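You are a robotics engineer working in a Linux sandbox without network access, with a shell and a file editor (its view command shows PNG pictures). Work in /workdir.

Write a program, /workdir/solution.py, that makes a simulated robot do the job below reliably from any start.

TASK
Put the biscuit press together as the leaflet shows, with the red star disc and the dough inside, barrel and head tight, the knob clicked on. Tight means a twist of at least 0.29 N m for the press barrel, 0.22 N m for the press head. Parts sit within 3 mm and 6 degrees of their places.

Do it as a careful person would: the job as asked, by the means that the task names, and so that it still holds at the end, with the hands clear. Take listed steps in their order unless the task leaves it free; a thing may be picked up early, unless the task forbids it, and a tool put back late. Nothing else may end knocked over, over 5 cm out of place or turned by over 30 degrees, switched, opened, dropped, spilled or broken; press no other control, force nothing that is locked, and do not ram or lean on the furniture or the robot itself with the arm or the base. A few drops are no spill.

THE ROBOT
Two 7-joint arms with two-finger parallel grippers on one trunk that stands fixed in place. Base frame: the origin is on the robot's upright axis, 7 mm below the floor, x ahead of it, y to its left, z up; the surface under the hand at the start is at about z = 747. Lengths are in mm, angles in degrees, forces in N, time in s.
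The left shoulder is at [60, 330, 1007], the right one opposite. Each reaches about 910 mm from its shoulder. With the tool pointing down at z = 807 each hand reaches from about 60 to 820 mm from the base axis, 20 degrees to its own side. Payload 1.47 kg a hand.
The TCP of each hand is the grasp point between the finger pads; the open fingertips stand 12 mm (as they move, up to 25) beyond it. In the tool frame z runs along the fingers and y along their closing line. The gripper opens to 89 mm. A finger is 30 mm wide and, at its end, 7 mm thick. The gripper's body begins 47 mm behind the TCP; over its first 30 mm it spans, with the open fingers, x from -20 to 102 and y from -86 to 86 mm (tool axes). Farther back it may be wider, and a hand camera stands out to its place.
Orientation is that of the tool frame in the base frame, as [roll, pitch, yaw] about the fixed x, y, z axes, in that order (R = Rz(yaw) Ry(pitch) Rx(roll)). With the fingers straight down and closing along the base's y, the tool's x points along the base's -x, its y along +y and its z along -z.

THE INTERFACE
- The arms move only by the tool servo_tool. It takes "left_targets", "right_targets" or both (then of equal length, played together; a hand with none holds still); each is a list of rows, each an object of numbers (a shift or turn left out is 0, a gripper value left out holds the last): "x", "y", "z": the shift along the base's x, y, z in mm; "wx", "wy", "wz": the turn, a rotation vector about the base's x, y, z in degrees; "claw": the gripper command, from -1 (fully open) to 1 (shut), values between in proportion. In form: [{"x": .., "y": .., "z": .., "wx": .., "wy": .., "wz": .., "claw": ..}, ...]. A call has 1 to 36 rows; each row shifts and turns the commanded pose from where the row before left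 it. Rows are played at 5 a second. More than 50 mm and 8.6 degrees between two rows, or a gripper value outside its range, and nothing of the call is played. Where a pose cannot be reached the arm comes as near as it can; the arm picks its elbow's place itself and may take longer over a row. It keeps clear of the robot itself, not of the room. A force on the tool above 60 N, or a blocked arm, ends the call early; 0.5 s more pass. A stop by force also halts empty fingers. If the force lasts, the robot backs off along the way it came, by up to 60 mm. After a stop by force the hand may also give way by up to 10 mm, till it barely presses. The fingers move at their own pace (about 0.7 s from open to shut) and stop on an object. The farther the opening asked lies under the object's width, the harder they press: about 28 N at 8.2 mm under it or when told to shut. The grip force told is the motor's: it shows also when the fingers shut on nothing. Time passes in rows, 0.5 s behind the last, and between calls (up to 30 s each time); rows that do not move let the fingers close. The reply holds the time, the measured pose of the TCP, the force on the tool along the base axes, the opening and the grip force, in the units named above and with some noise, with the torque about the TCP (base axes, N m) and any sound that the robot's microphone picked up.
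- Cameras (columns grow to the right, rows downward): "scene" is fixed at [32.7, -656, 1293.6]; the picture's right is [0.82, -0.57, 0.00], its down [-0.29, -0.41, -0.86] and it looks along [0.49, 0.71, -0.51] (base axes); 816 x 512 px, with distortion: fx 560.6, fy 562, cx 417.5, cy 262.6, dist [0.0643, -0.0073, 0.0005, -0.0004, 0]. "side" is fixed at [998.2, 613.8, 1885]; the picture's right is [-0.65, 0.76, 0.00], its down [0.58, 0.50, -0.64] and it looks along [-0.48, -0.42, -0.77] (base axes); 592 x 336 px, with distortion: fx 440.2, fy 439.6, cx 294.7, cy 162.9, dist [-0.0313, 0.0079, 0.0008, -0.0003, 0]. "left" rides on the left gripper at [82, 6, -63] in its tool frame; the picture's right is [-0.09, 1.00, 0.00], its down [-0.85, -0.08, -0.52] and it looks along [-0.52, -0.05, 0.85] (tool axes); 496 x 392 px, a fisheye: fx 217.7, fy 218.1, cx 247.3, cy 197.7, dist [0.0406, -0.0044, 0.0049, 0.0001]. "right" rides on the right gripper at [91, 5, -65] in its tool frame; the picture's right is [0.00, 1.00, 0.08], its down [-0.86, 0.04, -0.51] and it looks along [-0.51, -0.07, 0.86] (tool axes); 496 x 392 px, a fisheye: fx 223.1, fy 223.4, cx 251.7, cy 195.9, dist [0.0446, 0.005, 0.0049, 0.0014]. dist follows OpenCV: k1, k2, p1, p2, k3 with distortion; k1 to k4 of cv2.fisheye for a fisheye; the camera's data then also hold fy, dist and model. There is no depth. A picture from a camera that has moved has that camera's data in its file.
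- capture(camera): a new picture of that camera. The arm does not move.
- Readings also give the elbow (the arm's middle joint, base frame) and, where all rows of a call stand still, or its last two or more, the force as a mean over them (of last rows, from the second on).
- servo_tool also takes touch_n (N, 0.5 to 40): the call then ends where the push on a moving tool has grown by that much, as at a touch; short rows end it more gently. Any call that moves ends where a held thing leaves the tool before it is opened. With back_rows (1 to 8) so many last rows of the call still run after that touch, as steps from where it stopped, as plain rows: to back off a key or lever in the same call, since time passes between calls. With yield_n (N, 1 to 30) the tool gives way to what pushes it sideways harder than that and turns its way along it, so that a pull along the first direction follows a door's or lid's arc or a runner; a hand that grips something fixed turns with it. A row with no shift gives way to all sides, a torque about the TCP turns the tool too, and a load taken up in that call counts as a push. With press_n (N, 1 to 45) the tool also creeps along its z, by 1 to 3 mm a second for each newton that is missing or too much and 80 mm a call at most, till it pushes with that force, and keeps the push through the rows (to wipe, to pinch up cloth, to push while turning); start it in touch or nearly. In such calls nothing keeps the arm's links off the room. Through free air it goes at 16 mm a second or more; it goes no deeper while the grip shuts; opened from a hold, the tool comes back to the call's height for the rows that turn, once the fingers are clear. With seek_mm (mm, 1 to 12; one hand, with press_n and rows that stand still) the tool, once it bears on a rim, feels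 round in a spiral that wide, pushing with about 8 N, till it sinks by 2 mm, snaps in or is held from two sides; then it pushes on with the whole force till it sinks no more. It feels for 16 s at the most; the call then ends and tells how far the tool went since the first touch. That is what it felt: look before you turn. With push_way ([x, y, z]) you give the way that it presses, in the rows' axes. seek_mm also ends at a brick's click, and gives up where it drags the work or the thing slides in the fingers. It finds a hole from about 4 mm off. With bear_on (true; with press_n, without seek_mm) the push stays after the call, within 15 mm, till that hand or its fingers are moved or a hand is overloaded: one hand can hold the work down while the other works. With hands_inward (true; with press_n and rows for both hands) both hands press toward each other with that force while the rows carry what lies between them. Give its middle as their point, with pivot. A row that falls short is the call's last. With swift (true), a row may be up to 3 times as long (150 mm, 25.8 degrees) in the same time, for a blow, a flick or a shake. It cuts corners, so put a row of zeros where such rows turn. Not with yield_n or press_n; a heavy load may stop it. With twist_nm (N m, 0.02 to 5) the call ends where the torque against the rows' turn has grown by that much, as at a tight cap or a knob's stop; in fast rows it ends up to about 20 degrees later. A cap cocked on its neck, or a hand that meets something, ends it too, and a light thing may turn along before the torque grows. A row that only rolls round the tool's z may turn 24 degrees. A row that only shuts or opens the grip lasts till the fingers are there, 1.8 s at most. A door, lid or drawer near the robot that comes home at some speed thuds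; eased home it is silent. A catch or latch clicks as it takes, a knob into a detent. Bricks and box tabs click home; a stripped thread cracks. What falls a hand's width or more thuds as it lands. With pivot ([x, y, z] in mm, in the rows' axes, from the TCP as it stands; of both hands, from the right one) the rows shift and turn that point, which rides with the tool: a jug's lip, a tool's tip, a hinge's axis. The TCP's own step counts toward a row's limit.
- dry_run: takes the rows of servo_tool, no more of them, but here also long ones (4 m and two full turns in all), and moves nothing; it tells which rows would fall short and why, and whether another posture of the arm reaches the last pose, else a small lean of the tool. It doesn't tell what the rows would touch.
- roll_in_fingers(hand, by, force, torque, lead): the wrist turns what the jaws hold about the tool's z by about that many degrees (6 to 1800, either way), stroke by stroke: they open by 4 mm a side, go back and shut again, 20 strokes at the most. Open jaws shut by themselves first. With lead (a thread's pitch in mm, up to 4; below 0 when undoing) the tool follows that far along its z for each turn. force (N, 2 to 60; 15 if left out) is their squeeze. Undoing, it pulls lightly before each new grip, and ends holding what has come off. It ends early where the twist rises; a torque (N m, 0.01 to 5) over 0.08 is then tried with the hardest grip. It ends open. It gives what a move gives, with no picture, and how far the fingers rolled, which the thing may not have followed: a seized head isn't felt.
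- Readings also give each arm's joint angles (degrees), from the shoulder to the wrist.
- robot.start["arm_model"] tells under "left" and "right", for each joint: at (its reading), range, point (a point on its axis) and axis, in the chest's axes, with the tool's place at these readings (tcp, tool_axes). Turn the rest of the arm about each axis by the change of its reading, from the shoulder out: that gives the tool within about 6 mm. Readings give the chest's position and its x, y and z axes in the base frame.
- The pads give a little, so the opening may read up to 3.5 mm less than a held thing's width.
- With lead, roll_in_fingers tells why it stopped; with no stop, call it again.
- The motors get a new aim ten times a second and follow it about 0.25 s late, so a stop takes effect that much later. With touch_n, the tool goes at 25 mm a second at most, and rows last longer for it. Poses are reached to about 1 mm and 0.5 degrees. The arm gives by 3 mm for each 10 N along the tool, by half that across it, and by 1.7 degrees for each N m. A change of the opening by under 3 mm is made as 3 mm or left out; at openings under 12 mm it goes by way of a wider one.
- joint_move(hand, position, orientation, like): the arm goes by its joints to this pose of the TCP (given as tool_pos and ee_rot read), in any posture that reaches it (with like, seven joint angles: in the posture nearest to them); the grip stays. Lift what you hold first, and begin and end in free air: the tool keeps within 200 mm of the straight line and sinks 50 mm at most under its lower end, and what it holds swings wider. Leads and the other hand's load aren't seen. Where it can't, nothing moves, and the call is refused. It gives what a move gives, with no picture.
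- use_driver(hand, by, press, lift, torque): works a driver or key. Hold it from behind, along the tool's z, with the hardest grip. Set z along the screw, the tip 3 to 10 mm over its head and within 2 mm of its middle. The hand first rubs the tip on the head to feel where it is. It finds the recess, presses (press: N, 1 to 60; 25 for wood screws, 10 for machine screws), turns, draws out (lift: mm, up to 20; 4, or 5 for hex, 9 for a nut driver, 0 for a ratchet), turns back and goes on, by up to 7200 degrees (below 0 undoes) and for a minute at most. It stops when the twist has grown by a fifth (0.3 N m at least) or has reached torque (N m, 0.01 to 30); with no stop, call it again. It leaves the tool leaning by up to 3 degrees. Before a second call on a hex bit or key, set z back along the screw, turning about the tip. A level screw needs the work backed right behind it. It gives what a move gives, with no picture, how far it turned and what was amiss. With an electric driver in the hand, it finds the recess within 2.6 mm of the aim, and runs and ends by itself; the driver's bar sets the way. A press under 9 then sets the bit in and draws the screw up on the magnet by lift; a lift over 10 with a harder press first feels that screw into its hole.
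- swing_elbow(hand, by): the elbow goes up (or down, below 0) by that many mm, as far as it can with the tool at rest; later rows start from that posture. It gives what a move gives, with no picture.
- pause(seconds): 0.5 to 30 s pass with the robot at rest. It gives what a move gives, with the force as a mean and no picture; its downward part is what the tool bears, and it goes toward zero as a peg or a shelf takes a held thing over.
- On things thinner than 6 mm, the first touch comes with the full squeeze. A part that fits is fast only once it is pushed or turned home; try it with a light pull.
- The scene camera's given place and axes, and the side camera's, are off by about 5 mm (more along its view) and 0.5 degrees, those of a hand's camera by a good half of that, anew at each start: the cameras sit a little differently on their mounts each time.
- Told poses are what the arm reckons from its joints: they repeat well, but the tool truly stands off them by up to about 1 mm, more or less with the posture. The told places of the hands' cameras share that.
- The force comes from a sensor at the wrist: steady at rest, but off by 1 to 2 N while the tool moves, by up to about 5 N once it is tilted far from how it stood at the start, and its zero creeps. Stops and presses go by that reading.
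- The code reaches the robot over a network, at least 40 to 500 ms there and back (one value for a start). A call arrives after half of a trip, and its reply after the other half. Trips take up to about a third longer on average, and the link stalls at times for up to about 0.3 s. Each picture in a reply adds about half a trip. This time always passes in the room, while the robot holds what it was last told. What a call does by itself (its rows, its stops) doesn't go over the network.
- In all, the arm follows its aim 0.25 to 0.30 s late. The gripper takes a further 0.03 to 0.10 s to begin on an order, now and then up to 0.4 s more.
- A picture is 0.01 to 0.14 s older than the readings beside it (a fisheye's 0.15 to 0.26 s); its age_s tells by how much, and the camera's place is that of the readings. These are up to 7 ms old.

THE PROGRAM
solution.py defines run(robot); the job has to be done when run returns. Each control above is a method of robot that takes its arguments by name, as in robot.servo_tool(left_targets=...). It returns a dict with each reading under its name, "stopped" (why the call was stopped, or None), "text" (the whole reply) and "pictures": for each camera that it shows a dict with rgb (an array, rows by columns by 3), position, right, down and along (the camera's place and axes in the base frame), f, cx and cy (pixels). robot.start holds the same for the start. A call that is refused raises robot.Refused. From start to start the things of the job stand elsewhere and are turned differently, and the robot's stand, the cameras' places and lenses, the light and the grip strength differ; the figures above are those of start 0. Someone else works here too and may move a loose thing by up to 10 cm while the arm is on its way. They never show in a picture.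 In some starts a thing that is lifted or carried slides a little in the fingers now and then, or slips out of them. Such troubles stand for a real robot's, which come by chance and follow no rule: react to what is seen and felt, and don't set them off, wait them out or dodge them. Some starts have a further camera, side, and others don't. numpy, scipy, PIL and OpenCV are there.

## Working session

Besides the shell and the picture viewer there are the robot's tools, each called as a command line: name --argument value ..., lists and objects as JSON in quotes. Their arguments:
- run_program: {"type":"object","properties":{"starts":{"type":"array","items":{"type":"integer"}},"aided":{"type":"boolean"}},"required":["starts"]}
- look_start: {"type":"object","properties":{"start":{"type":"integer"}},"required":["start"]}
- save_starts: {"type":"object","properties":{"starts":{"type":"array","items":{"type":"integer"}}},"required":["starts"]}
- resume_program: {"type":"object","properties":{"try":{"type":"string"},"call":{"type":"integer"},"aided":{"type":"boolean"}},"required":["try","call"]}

Start 0 reads:
time_s: 0.0
left_tool_pos: [426.3, 321.8, 1031.8]
left_ee_rot: [179.9, -0.1, -179.9]
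left_ft_force: [0.0, 0.0, 0.0]
left_moment: [0.0, 0.0, 0.0]
left_opening: 88.8
left_gripper_force: 0.0
left_joint angles: [-61.2, -36.7, 48.2, 126.3, 26.7, 81.3, 156.3]
left_elbow: [23.0, 182.1, 1263.0]
right_tool_pos: [447.3, -119.5, 1039.1]
right_ee_rot: [-180.0, 0.0, 179.8]
right_ft_force: [0.0, 0.0, 0.0]
right_moment: [0.0, 0.0, 0.0]
right_opening: 88.8
right_gripper_force: 0.1
right_joint angles: [40.6, -7.6, -11.3, 113.2, -1.5, 74.3, -150.1]
right_elbow: [76.1, -330.1, 1304.0]
chest position: [-0.1, 0.1, 1007.0]
chest axes: [[1.0, -0.0003, 0.0], [0.0003, 1.0, 0.0], [0.0, 0.0, 1.0]]
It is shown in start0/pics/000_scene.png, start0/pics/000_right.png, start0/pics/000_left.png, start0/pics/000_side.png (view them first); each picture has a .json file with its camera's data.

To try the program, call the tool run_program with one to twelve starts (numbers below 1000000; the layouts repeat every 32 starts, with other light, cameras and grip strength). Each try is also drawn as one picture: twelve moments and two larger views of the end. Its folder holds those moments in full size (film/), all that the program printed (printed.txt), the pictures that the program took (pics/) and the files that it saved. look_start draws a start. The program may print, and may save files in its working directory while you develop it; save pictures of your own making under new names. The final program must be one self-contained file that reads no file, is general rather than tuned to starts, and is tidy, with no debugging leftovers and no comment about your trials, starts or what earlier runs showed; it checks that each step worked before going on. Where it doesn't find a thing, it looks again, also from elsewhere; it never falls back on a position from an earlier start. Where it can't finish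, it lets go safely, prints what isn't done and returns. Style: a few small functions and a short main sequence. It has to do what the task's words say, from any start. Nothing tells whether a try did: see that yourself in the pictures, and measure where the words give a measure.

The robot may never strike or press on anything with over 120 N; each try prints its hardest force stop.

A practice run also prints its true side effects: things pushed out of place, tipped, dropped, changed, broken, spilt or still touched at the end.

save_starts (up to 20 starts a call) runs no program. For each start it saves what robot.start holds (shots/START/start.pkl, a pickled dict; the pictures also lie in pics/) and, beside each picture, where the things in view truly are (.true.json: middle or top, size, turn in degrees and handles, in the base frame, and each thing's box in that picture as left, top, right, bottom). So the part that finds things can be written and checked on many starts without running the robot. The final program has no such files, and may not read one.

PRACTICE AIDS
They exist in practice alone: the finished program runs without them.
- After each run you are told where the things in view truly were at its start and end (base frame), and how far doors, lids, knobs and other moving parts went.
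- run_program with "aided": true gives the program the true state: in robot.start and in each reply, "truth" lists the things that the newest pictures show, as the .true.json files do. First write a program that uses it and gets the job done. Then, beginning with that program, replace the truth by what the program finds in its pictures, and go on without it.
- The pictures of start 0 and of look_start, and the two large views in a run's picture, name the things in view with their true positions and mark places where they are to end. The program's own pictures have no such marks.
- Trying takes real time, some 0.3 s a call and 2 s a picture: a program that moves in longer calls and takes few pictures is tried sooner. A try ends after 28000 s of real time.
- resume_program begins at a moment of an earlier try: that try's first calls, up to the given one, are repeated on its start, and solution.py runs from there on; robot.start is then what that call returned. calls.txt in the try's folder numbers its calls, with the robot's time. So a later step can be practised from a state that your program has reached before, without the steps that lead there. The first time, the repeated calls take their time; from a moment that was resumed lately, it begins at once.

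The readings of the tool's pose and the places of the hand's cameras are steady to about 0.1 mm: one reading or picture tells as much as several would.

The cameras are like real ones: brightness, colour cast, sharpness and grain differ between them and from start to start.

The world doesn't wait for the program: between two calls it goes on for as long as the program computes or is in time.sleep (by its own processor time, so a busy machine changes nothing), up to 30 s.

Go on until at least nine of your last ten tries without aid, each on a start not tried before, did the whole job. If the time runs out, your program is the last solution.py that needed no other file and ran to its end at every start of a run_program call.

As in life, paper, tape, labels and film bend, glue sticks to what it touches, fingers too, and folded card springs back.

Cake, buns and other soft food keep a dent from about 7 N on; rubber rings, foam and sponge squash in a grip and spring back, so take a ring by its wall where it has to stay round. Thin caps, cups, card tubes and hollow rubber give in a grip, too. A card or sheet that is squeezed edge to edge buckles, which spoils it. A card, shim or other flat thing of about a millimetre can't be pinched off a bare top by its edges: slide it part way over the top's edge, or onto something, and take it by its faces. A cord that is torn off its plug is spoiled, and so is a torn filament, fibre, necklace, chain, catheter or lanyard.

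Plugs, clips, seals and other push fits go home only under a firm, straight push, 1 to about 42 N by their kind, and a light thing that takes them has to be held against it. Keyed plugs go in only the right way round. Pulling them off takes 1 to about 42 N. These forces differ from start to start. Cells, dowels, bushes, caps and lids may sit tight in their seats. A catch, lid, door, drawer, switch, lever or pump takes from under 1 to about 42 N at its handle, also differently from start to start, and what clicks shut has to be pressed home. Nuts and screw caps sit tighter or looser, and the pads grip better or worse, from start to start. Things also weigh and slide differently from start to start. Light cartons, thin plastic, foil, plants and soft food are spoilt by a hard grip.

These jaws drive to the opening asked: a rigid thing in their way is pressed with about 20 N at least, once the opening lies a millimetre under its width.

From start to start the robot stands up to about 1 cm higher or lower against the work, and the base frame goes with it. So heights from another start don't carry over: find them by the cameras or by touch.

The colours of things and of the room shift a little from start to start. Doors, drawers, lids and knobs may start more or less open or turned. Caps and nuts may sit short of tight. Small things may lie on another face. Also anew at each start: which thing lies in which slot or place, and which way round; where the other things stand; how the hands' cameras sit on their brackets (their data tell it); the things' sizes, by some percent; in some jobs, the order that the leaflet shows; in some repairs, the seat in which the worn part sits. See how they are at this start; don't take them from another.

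```bash
cd /workdir; ls -laR . | head -60; for f in start0/pics/*.json; do echo $f; cat $f; echo; done; nproc; free -g; python3 -V
```

```text
.:
total 16
drwxr-xr-x  4 agent agent 4096 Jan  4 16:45 .
drwxr-xr-x 22 root  root  4096 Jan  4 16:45 ..
drwxr-xr-x  2 agent agent 4096 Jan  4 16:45 pics
drwxr-xr-x  3 agent agent 4096 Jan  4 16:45 start0

./pics:
total 8
drwxr-xr-x 2 agent agent 4096 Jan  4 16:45 .
drwxr-xr-x 4 agent agent 4096 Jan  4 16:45 ..

./start0:
total 12
drwxr-xr-x 3 agent agent 4096 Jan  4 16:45 .
drwxr-xr-x 4 agent agent 4096 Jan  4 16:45 ..
drwxr-xr-x 2 agent agent 4096 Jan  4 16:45 pics

./start0/pics:
total 1392
drwxr-xr-x 2 agent agent   4096 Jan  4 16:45 .
drwxr-xr-x 3 agent agent   4096 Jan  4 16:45 ..
-rw-r--r-- 1 agent agent    272 Jan  1  1970 000_left.json
-rw-r--r-- 1 agent agent 245603 Jan  1  1970 000_left.png
-rw-r--r-- 1 agent agent    272 Jan  1  1970 000_right.json
-rw-r--r-- 1 agent agent 281038 Jan  1  1970 000_right.png
-rw-r--r-- 1 agent agent    274 Jan  1  1970 000_scene.json
-rw-r--r-- 1 agent agent 584007 Jan  1  1970 000_scene.png
-rw-r--r-- 1 agent agent    274 Jan  1  1970 000_side.json
-rw-r--r-- 1 agent agent 284600 Jan  1  1970 000_side.png
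start0/pics/000_left.json
{"position": [344.0, 327.2, 1096.0], "right": [0.093, 0.9956, -0.0006], "down": [0.8485, -0.0789, 0.5234], "along": [0.521, -0.0492, -0.8522], "f": 217.7, "cx": 247.3, "cy": 197.7, "fy": 218.1, "dist": [0.0406, -0.0044, 0.0049, 0.0001], "model": "fisheye", "age_s": 0.175}
start0/pics/000_right.json
{"position": [357.0, -114.1, 1104.7], "right": [0.0008, 0.9969, -0.0789], "down": [0.8603, 0.0396, 0.5083], "along": [0.5098, -0.0683, -0.8576], "f": 223.1, "cx": 251.7, "cy": 195.9, "fy": 223.4, "dist": [0.0446, 0.005, 0.0049, 0.0014], "model": "fisheye", "age_s": 0.196}
start0/pics/000_scene.json
{"position": [32.7, -656.0, 1293.6], "right": [0.8204, -0.5717, 0.0], "down": [-0.2892, -0.415, -0.8626], "along": [0.4932, 0.7077, -0.5059], "f": 560.6, "cx": 417.5, "cy": 262.6, "fy": 562.0, "dist": [0.0643, -0.0073, 0.0005, -0.0004, 0], "model": "radial", "age_s": 0.111}
start0/pics/000_side.json
{"position": [998.2, 613.8, 1885.0], "right": [-0.653, 0.7574, 0.0], "down": [0.5821, 0.5019, -0.6397], "along": [-0.4845, -0.4177, -0.7687], "f": 440.2, "cx": 294.7, "cy": 162.9, "fy": 439.6, "dist": [-0.0313, 0.0079, 0.0008, -0.0003, 0], "model": "radial", "age_s": 0.093}
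2
               total        used        free      shared  buff/cache   available
Mem:               3           0           3           0           0           3
Swap:              0           0           0
Python 3.13.15
```

View /workdir/start0/pics/000_scene.png

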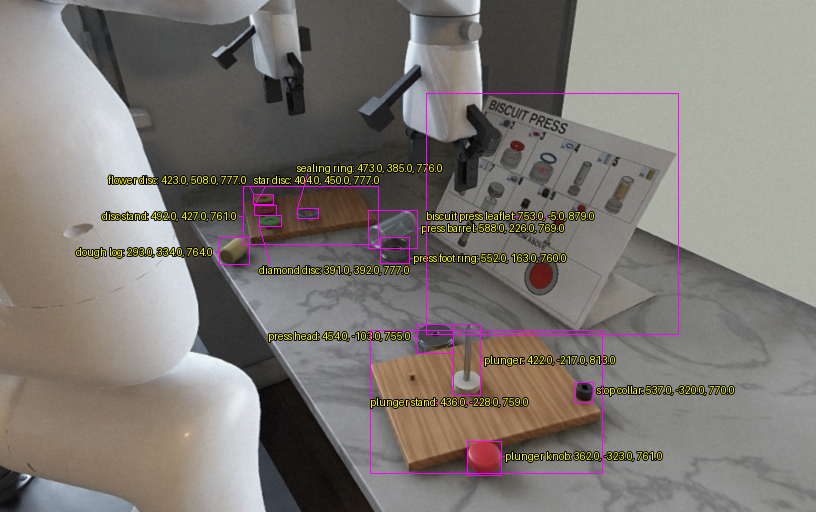

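View /workdir/start0/pics/000_right.png

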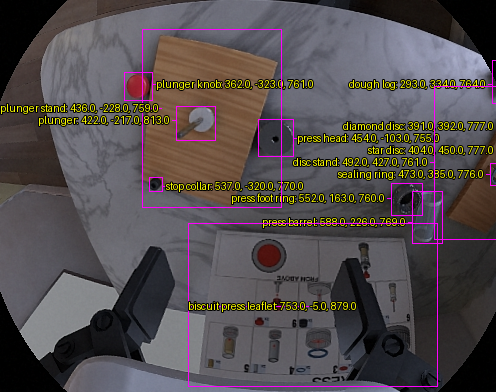

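View /workdir/start0/pics/000_left.png

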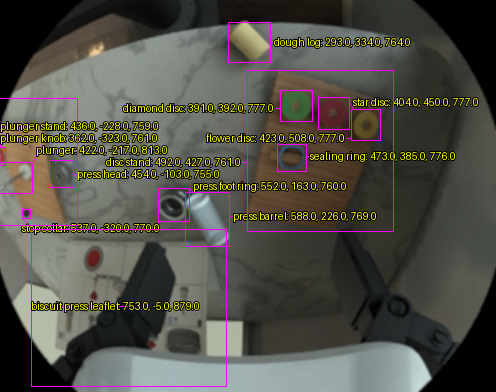

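View /workdir/start0/pics/000_side.png

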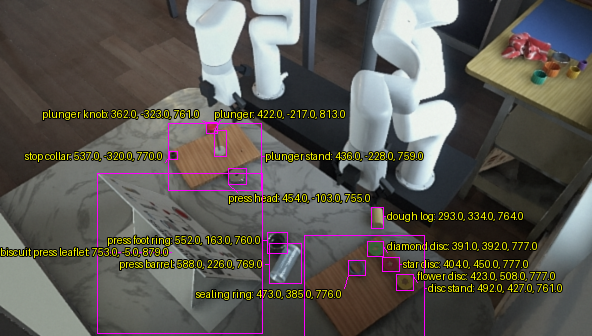

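save_starts --starts '[0,1,2,3,4,5,6,7,8,9,10,11,12,13,14,15,16,17,18,19]'

```text
shots/0: start.pkl, pics/000_scene.true.json, pics/000_right.true.json, pics/000_left.true.json, pics/000_side.true.json
shots/1: start.pkl, pics/000_scene.true.json, pics/000_right.true.json, pics/000_left.true.json, pics/000_side.true.json
shots/2: start.pkl, pics/000_scene.true.json, pics/000_right.true.json, pics/000_left.true.json, pics/000_side.true.json
shots/3: start.pkl, pics/000_scene.true.json, pics/000_right.true.json, pics/000_left.true.json, pics/000_side.true.json
shots/4: start.pkl, pics/000_scene.true.json, pics/000_right.true.json, pics/000_left.true.json, pics/000_side.true.json
shots/5: start.pkl, pics/000_scene.true.json, pics/000_right.true.json, pics/000_left.true.json, pics/000_side.true.json
shots/6: start.pkl, pics/000_scene.true.json, pics/000_right.true.json, pics/000_left.true.json, pics/000_side.true.json
shots/7: start.pkl, pics/000_scene.true.json, pics/000_right.true.json, pics/000_left.true.json, pics/000_side.true.json
shots/8: start.pkl, pics/000_scene.true.json, pics/000_right.true.json, pics/000_left.true.json, pics/000_side.true.json
shots/9: start.pkl, pics/000_scene.true.json, pics/000_right.true.json, pics/000_left.true.json, pics/000_side.true.json
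shots/10: start.pkl, pics/000_scene.true.json, pics/000_right.true.json, pics/000_left.true.json, pics/000_side.true.json
shots/11: start.pkl, pics/000_scene.true.json, pics/000_right.true.json, pics/000_left.true.json, pics/000_side.true.json
shots/12: start.pkl, pics/000_scene.true.json, pics/000_right.true.json, pics/000_left.true.json, pics/000_side.true.json
shots/13: start.pkl, pics/000_scene.true.json, pics/000_right.true.json, pics/000_left.true.json, pics/000_side.true.json
shots/14: start.pkl, pics/000_scene.true.json, pics/000_right.true.json, pics/000_left.true.json, pics/000_side.true.json
start 15: the simulator could not run this start; take another
shots/16: start.pkl, pics/000_scene.true.json, pics/000_right.true.json, pics/000_left.true.json, pics/000_side.true.json
shots/17: start.pkl, pics/000_scene.true.json, pics/000_right.true.json, pics/000_left.true.json, pics/000_side.true.json
shots/18: start.pkl, pics/000_scene.true.json, pics/000_right.true.json, pics/000_left.true.json, pics/000_side.true.json
shots/19: start.pkl, pics/000_scene.true.json, pics/000_right.true.json, pics/000_left.true.json, pics/000_side.true.json
```

```bash
cd /workdir; ls -la shots/0 shots/0/pics; cat shots/0/pics/000_scene.true.json; python3 -c "
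import pickle
s=pickle.load(open('shots/0/start.pkl','rb'))
for k,v in s.items():
    if k=='pictures':
        for c,p in v.items(): print(c,{a:(b if a!='rgb' else b.shape) for a,b in p.items()})
    else: print(k,':',v)
"; python3 -c "import cv2, scipy, numpy; print(cv2.__version__, scipy.__version__, numpy.__version__)"; pip list 2>/dev/null; which gcc g++ cc
```

```text
shots/0:
total 2964
drwxr-xr-x  3 agent agent    4096 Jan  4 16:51 .
drwxr-xr-x 21 agent agent    4096 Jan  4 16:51 ..
drwxr-xr-x  2 agent agent    4096 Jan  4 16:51 pics
-rw-r--r--  1 agent agent 3022126 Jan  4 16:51 start.pkl

shots/0/pics:
total 1376
drwxr-xr-x 2 agent agent   4096 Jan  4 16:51 .
drwxr-xr-x 3 agent agent   4096 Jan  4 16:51 ..
-rw-r--r-- 1 agent agent    272 Jan  1  1970 000_left.json
-rw-r--r-- 1 agent agent 227808 Jan  1  1970 000_left.png
-rw-r--r-- 1 agent agent   2413 Jan  1  1970 000_left.true.json
-rw-r--r-- 1 agent agent    272 Jan  1  1970 000_right.json
-rw-r--r-- 1 agent agent 268721 Jan  1  1970 000_right.png
-rw-r--r-- 1 agent agent   2397 Jan  1  1970 000_right.true.json
-rw-r--r-- 1 agent agent    274 Jan  1  1970 000_scene.json
-rw-r--r-- 1 agent agent 590497 Jan  1  1970 000_scene.png
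-rw-r--r-- 1 agent agent   2429 Jan  1  1970 000_scene.true.json
-rw-r--r-- 1 agent agent    274 Jan  1  1970 000_side.json
-rw-r--r-- 1 agent agent 272939 Jan  1  1970 000_side.png
-rw-r--r-- 1 agent agent   2429 Jan  1  1970 000_side.true.json
{"time_s": 0.0, "things": [{"name": "press foot ring", "centre": [552.0, 163.0, 760.0], "size": [56.0, 56.0, 27.0], "yaw": 147.0, "tilt": 0, "foot_top_z": [747.0, 774.0], "box": [380, 237, 409, 263]}, {"name": "star disc", "centre": [404.0, 450.0, 777.0], "size": [45.0, 45.0, 3.0], "yaw": 91.0, "tilt": 0, "foot_top_z": [776.0, 779.0], "box": [254, 205, 276, 215]}, {"name": "sealing ring", "centre": [473.0, 385.0, 776.0], "size": [45.0, 45.0, 4.0], "yaw": 90.0, "tilt": 0, "foot_top_z": [774.0, 778.0], "box": [297, 208, 318, 218]}, {"name": "dough log", "centre": [293.0, 334.0, 764.0], "size": [35.0, 35.0, 53.0], "yaw": 128.0, "tilt": 90, "foot_top_z": [740.0, 788.0], "box": [219, 237, 249, 264]}, {"name": "plunger", "centre": [422.0, -217.0, 813.0], "size": [38.0, 38.0, 102.0], "yaw": 36.0, "tilt": 0, "foot_top_z": [762.0, 864.0], "box": [453, 324, 480, 395]}, {"name": "stop collar", "centre": [537.0, -320.0, 770.0], "size": [21.0, 21.0, 15.0], "yaw": -61.0, "tilt": 0, "foot_top_z": [762.0, 778.0], "box": [575, 382, 593, 402]}, {"name": "press barrel", "centre": [588.0, 226.0, 769.0], "size": [45.0, 45.0, 101.0], "yaw": -76.0, "tilt": 90, "foot_top_z": [739.0, 800.0], "box": [368, 210, 417, 248]}, {"name": "press head", "centre": [454.0, -103.0, 755.0], "size": [55.0, 55.0, 17.0], "yaw": -13.0, "tilt": 0, "foot_top_z": [747.0, 764.0], "box": [417, 324, 453, 353]}, {"name": "plunger knob", "centre": [362.0, -323.0, 761.0], "size": [39.0, 39.0, 28.0], "yaw": 165.0, "tilt": 0, "foot_top_z": [747.0, 775.0], "box": [467, 441, 501, 475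]}, {"name": "diamond disc", "centre": [391.0, 392.0, 777.0], "size": [45.0, 45.0, 3.0], "yaw": -105.0, "tilt": 0, "foot_top_z": [776.0, 779.0], "box": [259, 215, 281, 226]}, {"name": "disc stand", "centre": [492.0, 427.0, 761.0], "size": [190.0, 266.0, 29.0], "yaw": -105.0, "tilt": 0, "foot_top_z": [747.0, 776.0], "box": [243, 186, 378, 244]}, {"name": "plunger stand", "centre": [436.0, -228.0, 759.0], "size": [183.0, 260.0, 25.0], "yaw": -106.0, "tilt": 0, "foot_top_z": [747.0, 772.0], "box": [370, 330, 602, 473]}, {"name": "flower disc", "centre": [423.0, 508.0, 777.0], "size": [45.0, 45.0, 3.0], "yaw": -105.0, "tilt": 0, "foot_top_z": [776.0, 779.0], "box": [253, 194, 273, 204]}, {"name": "biscuit press leaflet", "centre": [753.0, -5.0, 879.0], "size": [420.0, 193.0, 265.0], "yaw": -91.0, "tilt": 0, "foot_top_z": [747.0, 1012.0], "box": [426, 93, 678, 334]}]}stopped : None
text : time_s: 0.0
left_tool_pos: [426.3, 321.8, 1031.8]
left_ee_rot: [179.9, -0.1, -179.9]
left_ft_force: [0.0, 0.0, 0.0]
left_moment: [0.0, 0.0, 0.0]
left_opening: 88.8
left_gripper_force: 0.0
left_joint angles: [-61.2, -36.7, 48.2, 126.3, 26.7, 81.3, 156.3]
left_elbow: [23.0, 182.1, 1263.0]
right_tool_pos: [447.3, -119.5, 1039.1]
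right_ee_rot: [-180.0, 0.0, 179.8]
right_ft_force: [0.0, 0.0, 0.0]
right_moment: [0.0, 0.0, 0.0]
right_opening: 88.8
right_gripper_force: 0.1
right_joint angles: [40.6, -7.6, -11.3, 113.2, -1.5, 74.3, -150.1]
right_elbow: [76.1, -330.1, 1304.0]
chest position: [-0.1, 0.1, 1007.0]
chest axes: [[1.0, -0.0003, 0.0], [0.0003, 1.0, 0.0], [0.0, 0.0, 1.0]]
time_s : 0.0
left_tool_pos : [426.3, 321.8, 1031.8]
left_ee_rot : [179.9, -0.1, -179.9]
left_ft_force : [0.0, 0.0, 0.0]
left_moment : [0.0, 0.0, 0.0]
left_opening : 88.8
left_gripper_force : 0.0
left_joint angles : [-61.2, -36.7, 48.2, 126.3, 26.7, 81.3, 156.3]
left_elbow : [23.0, 182.1, 1263.0]
right_tool_pos : [447.3, -119.5, 1039.1]
right_ee_rot : [-180.0, 0.0, 179.8]
right_ft_force : [0.0, 0.0, 0.0]
right_moment : [0.0, 0.0, 0.0]
right_opening : 88.8
right_gripper_force : 0.1
right_joint angles : [40.6, -7.6, -11.3, 113.2, -1.5, 74.3, -150.1]
right_elbow : [76.1, -330.1, 1304.0]
chest position : [-0.1, 0.1, 1007.0]
chest axes : [[1.0, -0.0003, 0.0], [0.0003, 1.0, 0.0], [0.0, 0.0, 1.0]]
scene {'position': array([  32.7, -656. , 1293.6]), 'right': array([ 0.8204, -0.5717,  0.    ]), 'down': array([-0.2892, -0.415 , -0.8626]), 'along': array([ 0.4932,  0.7077, -0.5059]), 'f': 560.6, 'cx': 417.5, 'cy': 262.6, 'fy': 562.0, 'dist': array([ 0.0643, -0.0073,  0.0005, -0.0004,  0.    ]), 'model': 'radial', 'age_s': 0.111, 'rgb': (512, 816, 3)}
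right {'position': array([ 357. , -114.1, 1104.7]), 'right': array([ 8.000e-04,  9.969e-01, -7.890e-02]), 'down': array([0.8603, 0.0396, 0.5083]), 'along': array([ 0.5098, -0.0683, -0.8576]), 'f': 223.1, 'cx': 251.7, 'cy': 195.9, 'fy': 223.4, 'dist': array([0.0446, 0.005 , 0.0049, 0.0014]), 'model': 'fisheye', 'age_s': 0.196, 'rgb': (392, 496, 3)}
left {'position': array([ 344. ,  327.2, 1096. ]), 'right': array([ 9.300e-02,  9.956e-01, -6.000e-04]), 'down': array([ 0.8485, -0.0789,  0.5234]), 'along': array([ 0.521 , -0.0492, -0.8522]), 'f': 217.7, 'cx': 247.3, 'cy': 197.7, 'fy': 218.1, 'dist': array([ 0.0406, -0.0044,  0.0049,  0.0001]), 'model': 'fisheye', 'age_s': 0.175, 'rgb': (392, 496, 3)}
side {'position': array([ 998.2,  613.8, 1885. ]), 'right': array([-0.653 ,  0.7574,  0.    ]), 'down': array([ 0.5821,  0.5019, -0.6397]), 'along': array([-0.4845, -0.4177, -0.7687]), 'f': 440.2, 'cx': 294.7, 'cy': 162.9, 'fy': 439.6, 'dist': array([-0.0313,  0.0079,  0.0008, -0.0003,  0.    ]), 'model': 'radial', 'age_s': 0.093, 'rgb': (336, 592, 3)}
arm_model : {'left': {'at': [-61.19, -36.73, 48.18, 126.3, 26.72, 81.26, 156.33], 'range': [[-175.0, 175.0], [-116.0, 118.0], [-175.0, 175.0], [-3.0, 181.0], [-175.0, 175.0], [-95.0, 178.0], [-175.0, 175.0]], 'point': [[60.0, 330.0, 0.0], [60.0, 330.0, 0.0], [-24.4, 176.5, 234.8], [23.4, 182.2, 255.8], [356.9, 290.9, 271.7], [356.9, 290.9, 271.7], [426.3, 321.6, 174.6]], 'axis': [[0.0, 0.0, -1.0], [-0.8762, 0.4819, 0.0], [0.2882, 0.524, -0.8015], [-0.2965, 0.8447, 0.4457], [-0.9044, -0.3982, 0.1531], [-0.4028, 0.9153, 0.0016], [0.0016, -0.001, 1.0]], 'slides': [False, False, False, False, False, False, False], 'tcp': [426.1, 321.7, 24.8], 'tool_axes': [[-1.0, -0.0015, 0.0016], [-0.0015, 1.0, 0.001], [-0.0016, 0.001, -1.0]]}, 'right':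 {'at': [40.56, -7.56, -11.28, 113.18, -1.51, 74.26, -150.07], 'range': [[-175.0, 175.0], [-116.0, 118.0], [-175.0, 175.0], [-3.0, 181.0], [-175.0, 175.0], [-95.0, 178.0], [-175.0, 175.0]], 'point': [[60.0, -330.0, 0.0], [60.0, -330.0, 0.0], [30.7, -355.1, 290.5], [76.2, -329.7, 297.2], [381.5, -157.2, 278.8], [381.5, -157.2, 278.8], [447.4, -119.5, 181.8]], 'axis': [[0.0, 0.0, 1.0], [-0.6502, 0.7597, 0.0], [-0.1, -0.0856, 0.9913], [-0.4904, 0.8711, 0.0257], [0.8352, 0.4782, -0.2715], [-0.4968, 0.8679, 0.0004], [-0.0005, 0.0002, -1.0]], 'slides': [False, False, False, False, False, False, False], 'tcp': [447.3, -119.4, 32.0], 'tool_axes': [[-1.0, 0.0024, 0.0005], [0.0024, 1.0, 0.0002], [-0.0005, 0.0002, -1.0]]}}
4.12.0 1.16.1 2.3.5which: no gcc in (/usr/local/sbin:/usr/local/bin:/usr/sbin:/usr/bin:/sbin:/bin)
which: no g++ in (/usr/local/sbin:/usr/local/bin:/usr/sbin:/usr/bin:/sbin:/bin)
which: no cc in (/usr/local/sbin:/usr/local/bin:/usr/sbin:/usr/bin:/sbin:/bin)
```

View /workdir/shots/0/pics/000_scene.png

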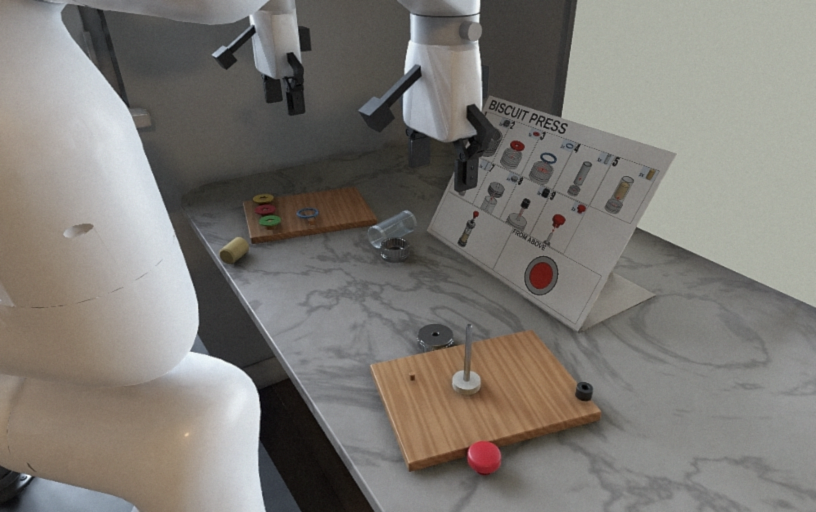

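```bash
cd /workdir; mkdir -p dev v; cat > dev/mont.py <<'E'
import cv2,numpy as np,sys
def mont(files,out,cols=3,scale=1.0,labels=True):
    ims=[]
    for f in files:
        im=cv2.imread(f) if isinstance(f,str) else f
        if scale!=1: im=cv2.resize(im,None,fx=scale,fy=scale,interpolation=cv2.INTER_CUBIC if scale>1 else cv2.INTER_AREA)
        if labels and isinstance(f,str): cv2.putText(im,'/'.join(f.split('/')[-3:]),(3,12),0,0.45,(0,255,255),1)
        ims.append(im)
    h=max(i.shape[0] for i in ims);w=max(i.shape[1] for i in ims)
    rows=(len(ims)+cols-1)//cols
    M=np.zeros((rows*h,cols*w,3),np.uint8)
    for k,i in enumerate(ims): M[k//cols*h:k//cols*h+i.shape[0],k%cols*w:k%cols*w+i.shape[1]]=i
    cv2.imwrite(out,M)
if __name__=='__main__':
    mont(sys.argv[4:],sys.argv[1],int(sys.argv[2]),float(sys.argv[3]))
E
python3 dev/mont.py v/m1.png 2 1 shots/{1,2,3,4,5,6}/pics/000_scene.png
python3 dev/mont.py v/m2.png 3 0.75 shots/{7,8,9,10,11,12,13,14,16,17,18,19}/pics/000_scene.png
python3 - <<'E'
import json,glob,os
T={}
for s in range(20):
    if not os.path.exists(f'shots/{s}'): continue
    d={}
    for f in glob.glob(f'shots/{s}/pics/*.true.json'):
        for t in json.load(open(f))['things']: d[t['name']]=t
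    T[s]=d
names=sorted({n for d in T.values() for n in d})
for n in names:
    print(n)
    for s,d in T.items():
        if n in d:
            t=d[n];print('  ',s,[int(x) for x in t['centre']],[int(x) for x in t['size']],int(t['yaw']),t['tilt'],[int(x) for x in t['foot_top_z']],{k:v for k,v in t.items() if k not in('name','centre','size','yaw','tilt','foot_top_z','box')} or '')
E
```

```text
biscuit press leaflet
   0 [753, -5, 879] [420, 193, 265] -91 0 [747, 1012] 
   1 [739, -30, 877] [420, 193, 265] -79 0 [744, 1009] 
   2 [702, -42, 877] [420, 193, 265] -94 0 [744, 1010] 
   4 [747, 47, 879] [420, 193, 265] -92 0 [746, 1011] 
   5 [790, 27, 873] [420, 193, 265] -93 0 [741, 1006] 
   6 [735, 176, 864] [420, 193, 265] -95 0 [732, 997] 
   7 [762, -166, 877] [420, 193, 265] -88 0 [744, 1010] 
   11 [748, 191, 865] [420, 193, 265] -79 0 [732, 997] 
   12 [765, -132, 869] [420, 193, 265] -82 0 [737, 1002] 
   14 [721, 73, 877] [420, 193, 265] -91 0 [745, 1010] 
   17 [742, -58, 864] [420, 193, 265] -95 0 [731, 996] 
diamond disc
   0 [391, 392, 777] [45, 45, 3] -105 0 [776, 779] 
   1 [345, 291, 774] [44, 44, 3] -90 0 [772, 775] 
   2 [278, 278, 773] [46, 46, 3] -95 0 [772, 775] 
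   3 [491, 299, 764] [43, 43, 3] -111 0 [763, 766] 
   5 [435, 428, 772] [46, 46, 3] -109 0 [770, 773] 
   6 [397, 340, 762] [43, 43, 3] -90 0 [761, 763] 
   7 [396, 210, 775] [43, 43, 3] -94 0 [774, 776] 
   8 [550, 168, 778] [45, 45, 3] -85 0 [776, 779] 
   9 [421, 387, 762] [44, 44, 3] -74 0 [761, 763] 
   10 [489, 289, 768] [44, 44, 3] -108 0 [767, 770] 
   11 [315, 341, 763] [45, 45, 3] -87 0 [762, 764] 
   12 [390, 237, 767] [44, 44, 3] -83 0 [765, 768] 
   13 [461, 351, 779] [45, 45, 3] -137 0 [778, 781] 
   14 [317, 222, 776] [44, 44, 3] -90 0 [774, 777] 
   16 [535, 58, 778] [45, 45, 3] -67 0 [776, 779] 
   17 [391, 205, 762] [45, 45, 3] -93 0 [760, 763] 
   18 [515, 266, 765] [44, 44, 3] -79 0 [764, 767] 
   19 [514, 191, 773] [43, 43, 3] -93 0 [771, 774] 
disc stand
   0 [492, 427, 761] [190, 266, 29] -105 0 [747, 776] 
   1 [432, 348, 758] [179, 260, 28] -90 0 [744, 772] 
   2 [366, 328, 758] [182, 251, 28] -95 0 [744, 772] 
   3 [594, 322, 749] [188, 262, 29] -111 0 [734, 763] 
   4 [405, 377, 760] [181, 252, 28] -88 0 [746, 774] 
   5 [537, 454, 755] [183, 265, 30] -109 0 [741, 770] 
   6 [486, 396, 746] [177, 268, 29] -90 0 [732, 761] 
   7 [488, 261, 759] [179, 265, 29] -94 0 [744, 774] 
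   8 [633, 236, 762] [188, 269, 28] -85 0 [748, 776] 
   9 [489, 468, 746] [185, 266, 29] -74 0 [732, 761] 
   10 [591, 318, 752] [187, 263, 29] -108 0 [738, 767] 
   11 [396, 405, 747] [189, 255, 29] -87 0 [732, 762] 
   12 [471, 307, 751] [187, 266, 29] -83 0 [737, 765] 
   13 [564, 329, 763] [189, 258, 29] -137 0 [749, 778] 
   14 [405, 279, 760] [180, 265, 30] -90 0 [745, 774] 
   16 [592, 142, 762] [176, 256, 29] -67 0 [747, 776] 
   17 [479, 258, 746] [181, 255, 29] -93 0 [731, 760] 
   18 [589, 337, 749] [175, 256, 30] -79 0 [734, 764] 
dough log
   0 [293, 334, 764] [35, 35, 53] 128 90 [740, 788] 
   1 [493, 409, 785] [34, 34, 52] 8 0 [759, 811] 
   2 [384, 148, 771] [36, 36, 55] -137 0 [744, 799] 
   3 [572, 372, 775] [33, 33, 51] 15 0 [750, 800] 
   4 [572, 278, 773] [35, 35, 53] -72 0 [746, 799] 
   5 [547, 532, 784] [36, 36, 54] 130 0 [756, 811] 
   6 [397, 253, 757] [34, 34, 51] 68 0 [732, 783] 
   7 [527, 124, 770] [34, 34, 51] 60 0 [744, 796] 
   8 [477, 168, 775] [35, 35, 53] 126 0 [748, 801] 
   9 [630, 336, 758] [34, 34, 52] 58 0 [732, 784] 
   10 [471, 170, 764] [34, 34, 52] -91 0 [738, 790] 
   11 [578, 268, 759] [35, 35, 53] -55 0 [732, 785] 
   12 [584, 435, 763] [34, 34, 52] 63 0 [737, 789] 
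   13 [598, 376, 791] [35, 35, 53] 73 0 [764, 817] 
   14 [478, 411, 771] [34, 34, 52] -104 0 [745, 797] 
   16 [676, 322, 773] [35, 35, 53] -48 0 [747, 800] 
   17 [567, 253, 774] [35, 35, 54] -62 0 [747, 800] 
   18 [677, 424, 776] [34, 34, 52] -28 0 [750, 802] 
   19 [422, 151, 768] [34, 34, 51] 10 0 [743, 794] 
flower disc
   0 [423, 508, 777] [45, 45, 3] -105 0 [776, 779] 
   1 [345, 404, 774] [44, 44, 3] -90 0 [772, 775] 
   2 [288, 392, 773] [46, 46, 3] -95 0 [772, 775] 
   3 [534, 409, 764] [43, 43, 3] -111 0 [763, 766] 
   4 [318, 430, 776] [45, 45, 3] -88 0 [774, 777] 
   5 [472, 537, 772] [46, 46, 3] -109 0 [770, 773] 
   6 [396, 451, 762] [43, 43, 3] -90 0 [761, 763] 
   7 [404, 323, 775] [43, 43, 3] -94 0 [774, 776] 
   8 [538, 286, 778] [45, 45, 3] -85 0 [776, 779] 
   9 [387, 499, 762] [44, 44, 3] -74 0 [761, 763] 
   10 [526, 401, 768] [44, 44, 3] -108 0 [767, 770] 
   11 [307, 460, 763] [45, 45, 3] -87 0 [762, 764] 
   12 [375, 355, 767] [44, 44, 3] -83 0 [765, 768] 
   13 [549, 432, 779] [45, 45, 3] -137 0 [778, 781] 
   14 [317, 336, 776] [44, 44, 3] -90 0 [774, 777] 
   16 [492, 161, 778] [45, 45, 3] -67 0 [776, 779] 
   17 [397, 320, 762] [45, 45, 3] -93 0 [760, 763] 
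   18 [494, 375, 765] [44, 44, 3] -79 0 [764, 767] 
   19 [521, 308, 773] [43, 43, 3] -93 0 [771, 774] 
plunger
   0 [422, -217, 813] [38, 38, 102] 36 0 [762, 864] 
   1 [446, -152, 794] [37, 37, 100] 179 0 [744, 844] 
   2 [547, -324, 813] [39, 39, 105] 106 0 [760, 865] 
   3 [797, -187, 746] [36, 36, 98] 68 99 [713, 778] 
   4 [545, -179, 813] [38, 38, 103] -115 0 [761, 864] 
   5 [596, -117, 793] [39, 39, 105] 41 0 [741, 845] 
   6 [385, -336, 781] [37, 37, 99] -152 0 [732, 831] 
   7 [293, -232, 794] [37, 37, 99] -93 0 [744, 843] 
   8 [476, -303, 814] [38, 38, 102] 51 0 [763, 865] 
   9 [502, -108, 797] [37, 37, 100] -117 0 [747, 847] 
   10 [770, -184, 788] [37, 37, 101] -122 0 [738, 839] 
   11 [382, -267, 798] [38, 38, 102] 26 0 [747, 849] 
   12 [395, -222, 802] [37, 37, 101] 28 0 [752, 852] 
   13 [527, -400, 800] [38, 38, 102] -60 0 [749, 851] 
   14 [421, -226, 810] [37, 37, 101] 132 0 [760, 861] 
   16 [414, -403, 814] [38, 38, 103] 84 0 [762, 865] 
   17 [320, -222, 783] [38, 38, 104] -77 0 [731, 835] 
   18 [395, -282, 785] [37, 37, 101] 107 0 [734, 835] 
   19 [547, -472, 807] [37, 37, 99] -171 0 [758, 857] 
plunger knob
   0 [362, -323, 761] [39, 39, 28] 165 0 [747, 775] 
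   1 [325, -249, 773] [38, 38, 27] 32 0 [759, 787] 
   2 [366, -206, 759] [40, 40, 29] -39 0 [744, 773] 
   3 [512, -170, 762] [37, 37, 27] -100 0 [749, 776] 
   4 [482, -161, 776] [39, 39, 28] -92 0 [761, 790] 
   5 [492, -282, 771] [39, 39, 29] -88 0 [756, 785] 
   6 [580, -113, 745] [37, 37, 27] 9 0 [732, 759] 
   7 [538, -274, 773] [37, 37, 27] -111 0 [759, 786] 
   8 [569, -515, 762] [38, 38, 28] 78 0 [748, 776] 
   9 [377, -147, 746] [38, 38, 27] -173 0 [732, 759] 
   10 [771, -334, 767] [38, 38, 28] 74 0 [753, 781] 
   11 [377, -174, 761] [38, 38, 28] 112 0 [747, 775] 
   12 [345, -410, 750] [38, 38, 28] -37 0 [737, 764] 
   13 [590, -287, 778] [38, 38, 28] -139 0 [764, 792] 
   14 [268, -354, 758] [38, 38, 28] -68 0 [745, 772] 
   16 [523, -416, 776] [39, 39, 28] 4 0 [762, 790] 
   17 [421, -297, 761] [39, 39, 28] -161 0 [747, 775] 
   18 [479, -397, 748] [38, 38, 28] -173 0 [734, 762] 
   19 [455, -388, 771] [37, 37, 27] -54 0 [758, 785] 
plunger stand
   0 [436, -228, 759] [183, 260, 25] -106 0 [747, 772] 
   1 [426, -313, 756] [180, 255, 25] -95 0 [744, 769] 
   2 [418, -323, 757] [189, 268, 26] -71 0 [744, 770] 
   3 [576, -158, 746] [176, 250, 24] -91 0 [734, 758] 
   4 [469, -217, 759] [185, 262, 25] -89 0 [746, 771] 
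   5 [457, -237, 753] [187, 266, 26] -79 0 [741, 766] 
   6 [443, -210, 744] [177, 252, 24] -103 0 [732, 756] 
   7 [449, -291, 756] [178, 253, 24] -83 0 [744, 769] 
   8 [577, -310, 761] [183, 259, 25] -106 0 [748, 773] 
   9 [572, -158, 744] [180, 255, 25] -126 0 [732, 756] 
   10 [684, -274, 750] [181, 258, 25] -113 0 [738, 763] 
   11 [478, -221, 745] [183, 260, 25] -90 0 [732, 757] 
   12 [432, -288, 749] [180, 256, 25] -91 0 [737, 761] 
   13 [569, -281, 762] [183, 260, 25] -95 0 [749, 774] 
   14 [415, -265, 757] [181, 257, 25] -104 0 [745, 769] 
   16 [542, -424, 759] [184, 261, 25] -102 0 [747, 772] 
   17 [425, -367, 744] [186, 264, 25] -90 0 [731, 756] 
   18 [566, -281, 747] [181, 257, 25] -102 0 [734, 759] 
   19 [497, -380, 755] [178, 252, 24] -110 0 [743, 767] 
press barrel
   0 [588, 226, 769] [45, 45, 101] -76 90 [739, 800] 
   1 [540, 320, 781] [44, 44, 99] 75 90 [755, 807] 
   2 [472, 403, 782] [46, 46, 104] -158 90 [754, 810] 
   3 [719, 429, 756] [43, 43, 97] -41 90 [734, 777] 
   4 [362, 497, 778] [45, 45, 102] 140 101 [742, 813] 
   5 [574, 252, 764] [46, 46, 104] -169 90 [741, 787] 
   6 [518, 440, 769] [44, 44, 98] -133 90 [747, 791] 
   7 [602, 376, 775] [44, 44, 98] 32 79 [742, 808] 
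   8 [746, 218, 785] [45, 45, 101] 143 90 [759, 812] 
   9 [408, 255, 754] [44, 44, 99] -7 90 [732, 776] 
   10 [650, 226, 776] [45, 45, 100] 91 90 [753, 798] 
   11 [390, 481, 770] [45, 45, 101] -97 90 [748, 793] 
   12 [592, 322, 774] [44, 44, 100] -97 90 [747, 800] 
   13 [716, 388, 772] [45, 45, 101] -57 90 [749, 794] 
   14 [529, 232, 782] [44, 44, 100] 89 90 [756, 809] 
   16 [735, 222, 778] [45, 45, 102] 69 79 [743, 814] 
   17 [506, 323, 770] [46, 46, 103] 13 90 [746, 793] 
   18 [597, 397, 772] [45, 45, 100] -103 90 [750, 794] 
   19 [799, 208, 765] [44, 44, 98] -2 90 [734, 795] 
press foot ring
   0 [552, 163, 760] [56, 56, 27] 147 0 [747, 774] 
   1 [342, 7, 757] [55, 55, 26] 102 0 [744, 771] 
   2 [482, 7, 758] [58, 58, 28] 56 0 [744, 772] 
   3 [677, 10, 747] [54, 54, 26] 2 0 [734, 760] 
   4 [463, 168, 759] [56, 56, 27] -94 0 [746, 773] 
   5 [402, 42, 754] [57, 57, 28] -135 0 [741, 768] 
   6 [486, 99, 745] [54, 54, 26] -173 0 [732, 758] 
   7 [566, -28, 757] [54, 54, 26] -1 0 [744, 770] 
   8 [500, -90, 762] [56, 56, 27] 153 0 [748, 775] 
   9 [587, 116, 745] [55, 55, 26] 115 0 [732, 758] 
   10 [637, 92, 751] [55, 55, 27] 151 0 [738, 765] 
   11 [342, -27, 746] [56, 56, 27] 71 0 [732, 759] 
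   12 [507, -23, 750] [55, 55, 27] 30 0 [737, 763] 
   13 [655, 36, 763] [56, 56, 27] -149 0 [749, 776] 
   14 [468, -63, 758] [55, 55, 27] 126 0 [745, 771] 
   16 [661, -105, 760] [56, 56, 27] 41 0 [747, 774] 
   17 [420, 63, 745] [57, 57, 27] -116 0 [731, 758] 
   18 [611, -13, 748] [55, 55, 27] 61 0 [734, 761] 
   19 [497, -124, 756] [54, 54, 26] 34 0 [743, 769] 
press head
   0 [454, -103, 755] [55, 55, 17] -13 0 [747, 764] 
   1 [516, -382, 768] [54, 54, 17] -145 0 [759, 776] 
   2 [462, -307, 769] [57, 57, 18] 132 0 [760, 778] 
   3 [578, -294, 742] [53, 53, 17] -42 0 [734, 751] 
   4 [318, -276, 763] [55, 55, 17] 29 19 [743, 784] 
   5 [338, -314, 765] [56, 56, 18] 17 0 [756, 774] 
   6 [535, -229, 755] [53, 53, 17] 147 0 [747, 763] 
   7 [317, -431, 753] [53, 53, 17] -119 0 [744, 761] 
   8 [473, -361, 772] [55, 55, 17] 70 0 [763, 781] 
   9 [452, -330, 740] [54, 54, 17] 15 0 [732, 749] 
   10 [477, -249, 746] [54, 54, 17] -171 0 [738, 755] 
   11 [440, -304, 756] [55, 55, 17] -138 0 [747, 765] 
   12 [468, -416, 745] [54, 54, 17] 63 0 [737, 754] 
   13 [670, -145, 758] [55, 55, 17] -82 0 [749, 766] 
   14 [417, -319, 768] [54, 54, 17] 76 0 [760, 777] 
   16 [683, -349, 765] [55, 55, 17] -164 21 [743, 787] 
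   17 [272, -367, 748] [56, 56, 18] 145 19 [727, 770] 
   18 [459, -173, 753] [54, 54, 17] 13 24 [730, 776] 
   19 [531, -328, 766] [53, 53, 17] 156 0 [758, 774] 
sealing ring
   0 [473, 385, 776] [45, 45, 4] 90 0 [774, 778] 
   1 [423, 300, 772] [44, 44, 4] -63 0 [770, 774] 
   2 [360, 285, 772] [46, 46, 4] 103 0 [770, 774] 
   3 [571, 278, 763] [43, 43, 4] -111 0 [761, 765] 
   4 [406, 326, 774] [45, 45, 4] -100 0 [772, 776] 
   5 [521, 412, 770] [46, 46, 4] 69 0 [768, 772] 
   6 [484, 346, 761] [43, 43, 4] 74 0 [759, 762] 
   7 [484, 212, 774] [43, 43, 4] 97 0 [772, 775] 
   8 [633, 186, 777] [45, 45, 4] -85 0 [775, 778] 
   9 [503, 421, 761] [44, 44, 4] -71 0 [759, 762] 
   10 [571, 270, 767] [44, 44, 4] -111 0 [765, 769] 
   11 [397, 353, 761] [45, 45, 4] 70 0 [760, 763] 
   12 [472, 253, 765] [44, 44, 4] 129 0 [763, 767] 
   13 [524, 298, 778] [45, 45, 4] -137 0 [776, 780] 
   14 [395, 235, 774] [44, 44, 4] -64 0 [772, 776] 
   16 [606, 98, 776] [45, 45, 4] 116 0 [774, 778] 
   17 [467, 211, 760] [45, 45, 4] -104 0 [759, 762] 
   18 [594, 287, 764] [44, 44, 4] -59 0 [762, 766] 
   19 [595, 200, 771] [43, 43, 4] 97 0 [769, 773] 
star disc
   0 [404, 450, 777] [45, 45, 3] 91 0 [776, 779] 
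   1 [348, 348, 774] [44, 44, 3] 89 0 [772, 775] 
   2 [284, 335, 773] [46, 46, 3] 63 0 [772, 775] 
   3 [517, 354, 764] [43, 43, 3] -124 0 [763, 766] 
   4 [318, 374, 776] [45, 45, 3] 64 0 [774, 777] 
   5 [455, 481, 772] [46, 46, 3] 71 0 [770, 773] 
   6 [392, 395, 762] [43, 43, 3] 87 0 [761, 763] 
   7 [405, 265, 775] [43, 43, 3] -112 0 [774, 776] 
   8 [542, 228, 778] [45, 45, 3] -94 0 [776, 779] 
   9 [407, 443, 762] [44, 44, 3] -72 0 [761, 763] 
   10 [512, 343, 768] [44, 44, 3] 61 0 [767, 770] 
   11 [315, 400, 763] [45, 45, 3] -99 0 [762, 764] 
   12 [381, 294, 767] [44, 44, 3] -107 0 [765, 768] 
   13 [505, 389, 779] [45, 45, 3] -116 0 [778, 781] 
   14 [315, 280, 776] [44, 44, 3] 89 0 [774, 777] 
   16 [511, 109, 778] [45, 45, 3] -70 0 [776, 779] 
   17 [391, 263, 762] [45, 45, 3] -98 0 [760, 763] 
   18 [503, 320, 765] [44, 44, 3] -102 0 [764, 767] 
   19 [520, 252, 773] [43, 43, 3] -91 0 [771, 774] 
stop collar
   0 [537, -320, 770] [21, 21, 15] -61 0 [762, 778] 
   1 [326, -323, 767] [21, 21, 15] -93 0 [759, 774] 
   2 [457, -430, 752] [22, 22, 16] -70 0 [744, 760] 
   3 [433, -298, 741] [20, 20, 15] -68 0 [734, 749] 
   4 [547, -67, 754] [21, 21, 16] 37 0 [746, 761] 
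   5 [400, -269, 764] [22, 22, 16] 106 0 [756, 772] 
   6 [276, -188, 739] [21, 21, 15] -143 0 [732, 747] 
   7 [482, -250, 767] [21, 21, 15] 78 0 [759, 774] 
   8 [581, -348, 771] [21, 21, 15] 95 0 [763, 779] 
   9 [667, -70, 739] [21, 21, 15] -71 0 [732, 747] 
   10 [542, -413, 745] [21, 21, 15] 167 0 [738, 753] 
   11 [467, -93, 740] [21, 21, 15] -103 0 [732, 747] 
   12 [334, -210, 759] [21, 21, 15] 89 0 [752, 767] 
   13 [466, -236, 772] [21, 21, 15] -179 0 [764, 780] 
   14 [538, -244, 767] [21, 21, 15] 104 0 [760, 775] 
   16 [522, -302, 755] [21, 21, 15] 90 0 [747, 762] 
   17 [499, -363, 754] [22, 22, 16] -32 0 [747, 762] 
   18 [659, -281, 757] [21, 21, 15] -30 0 [749, 765] 
   19 [579, -226, 750] [21, 21, 15] -5 0 [743, 758] 
```

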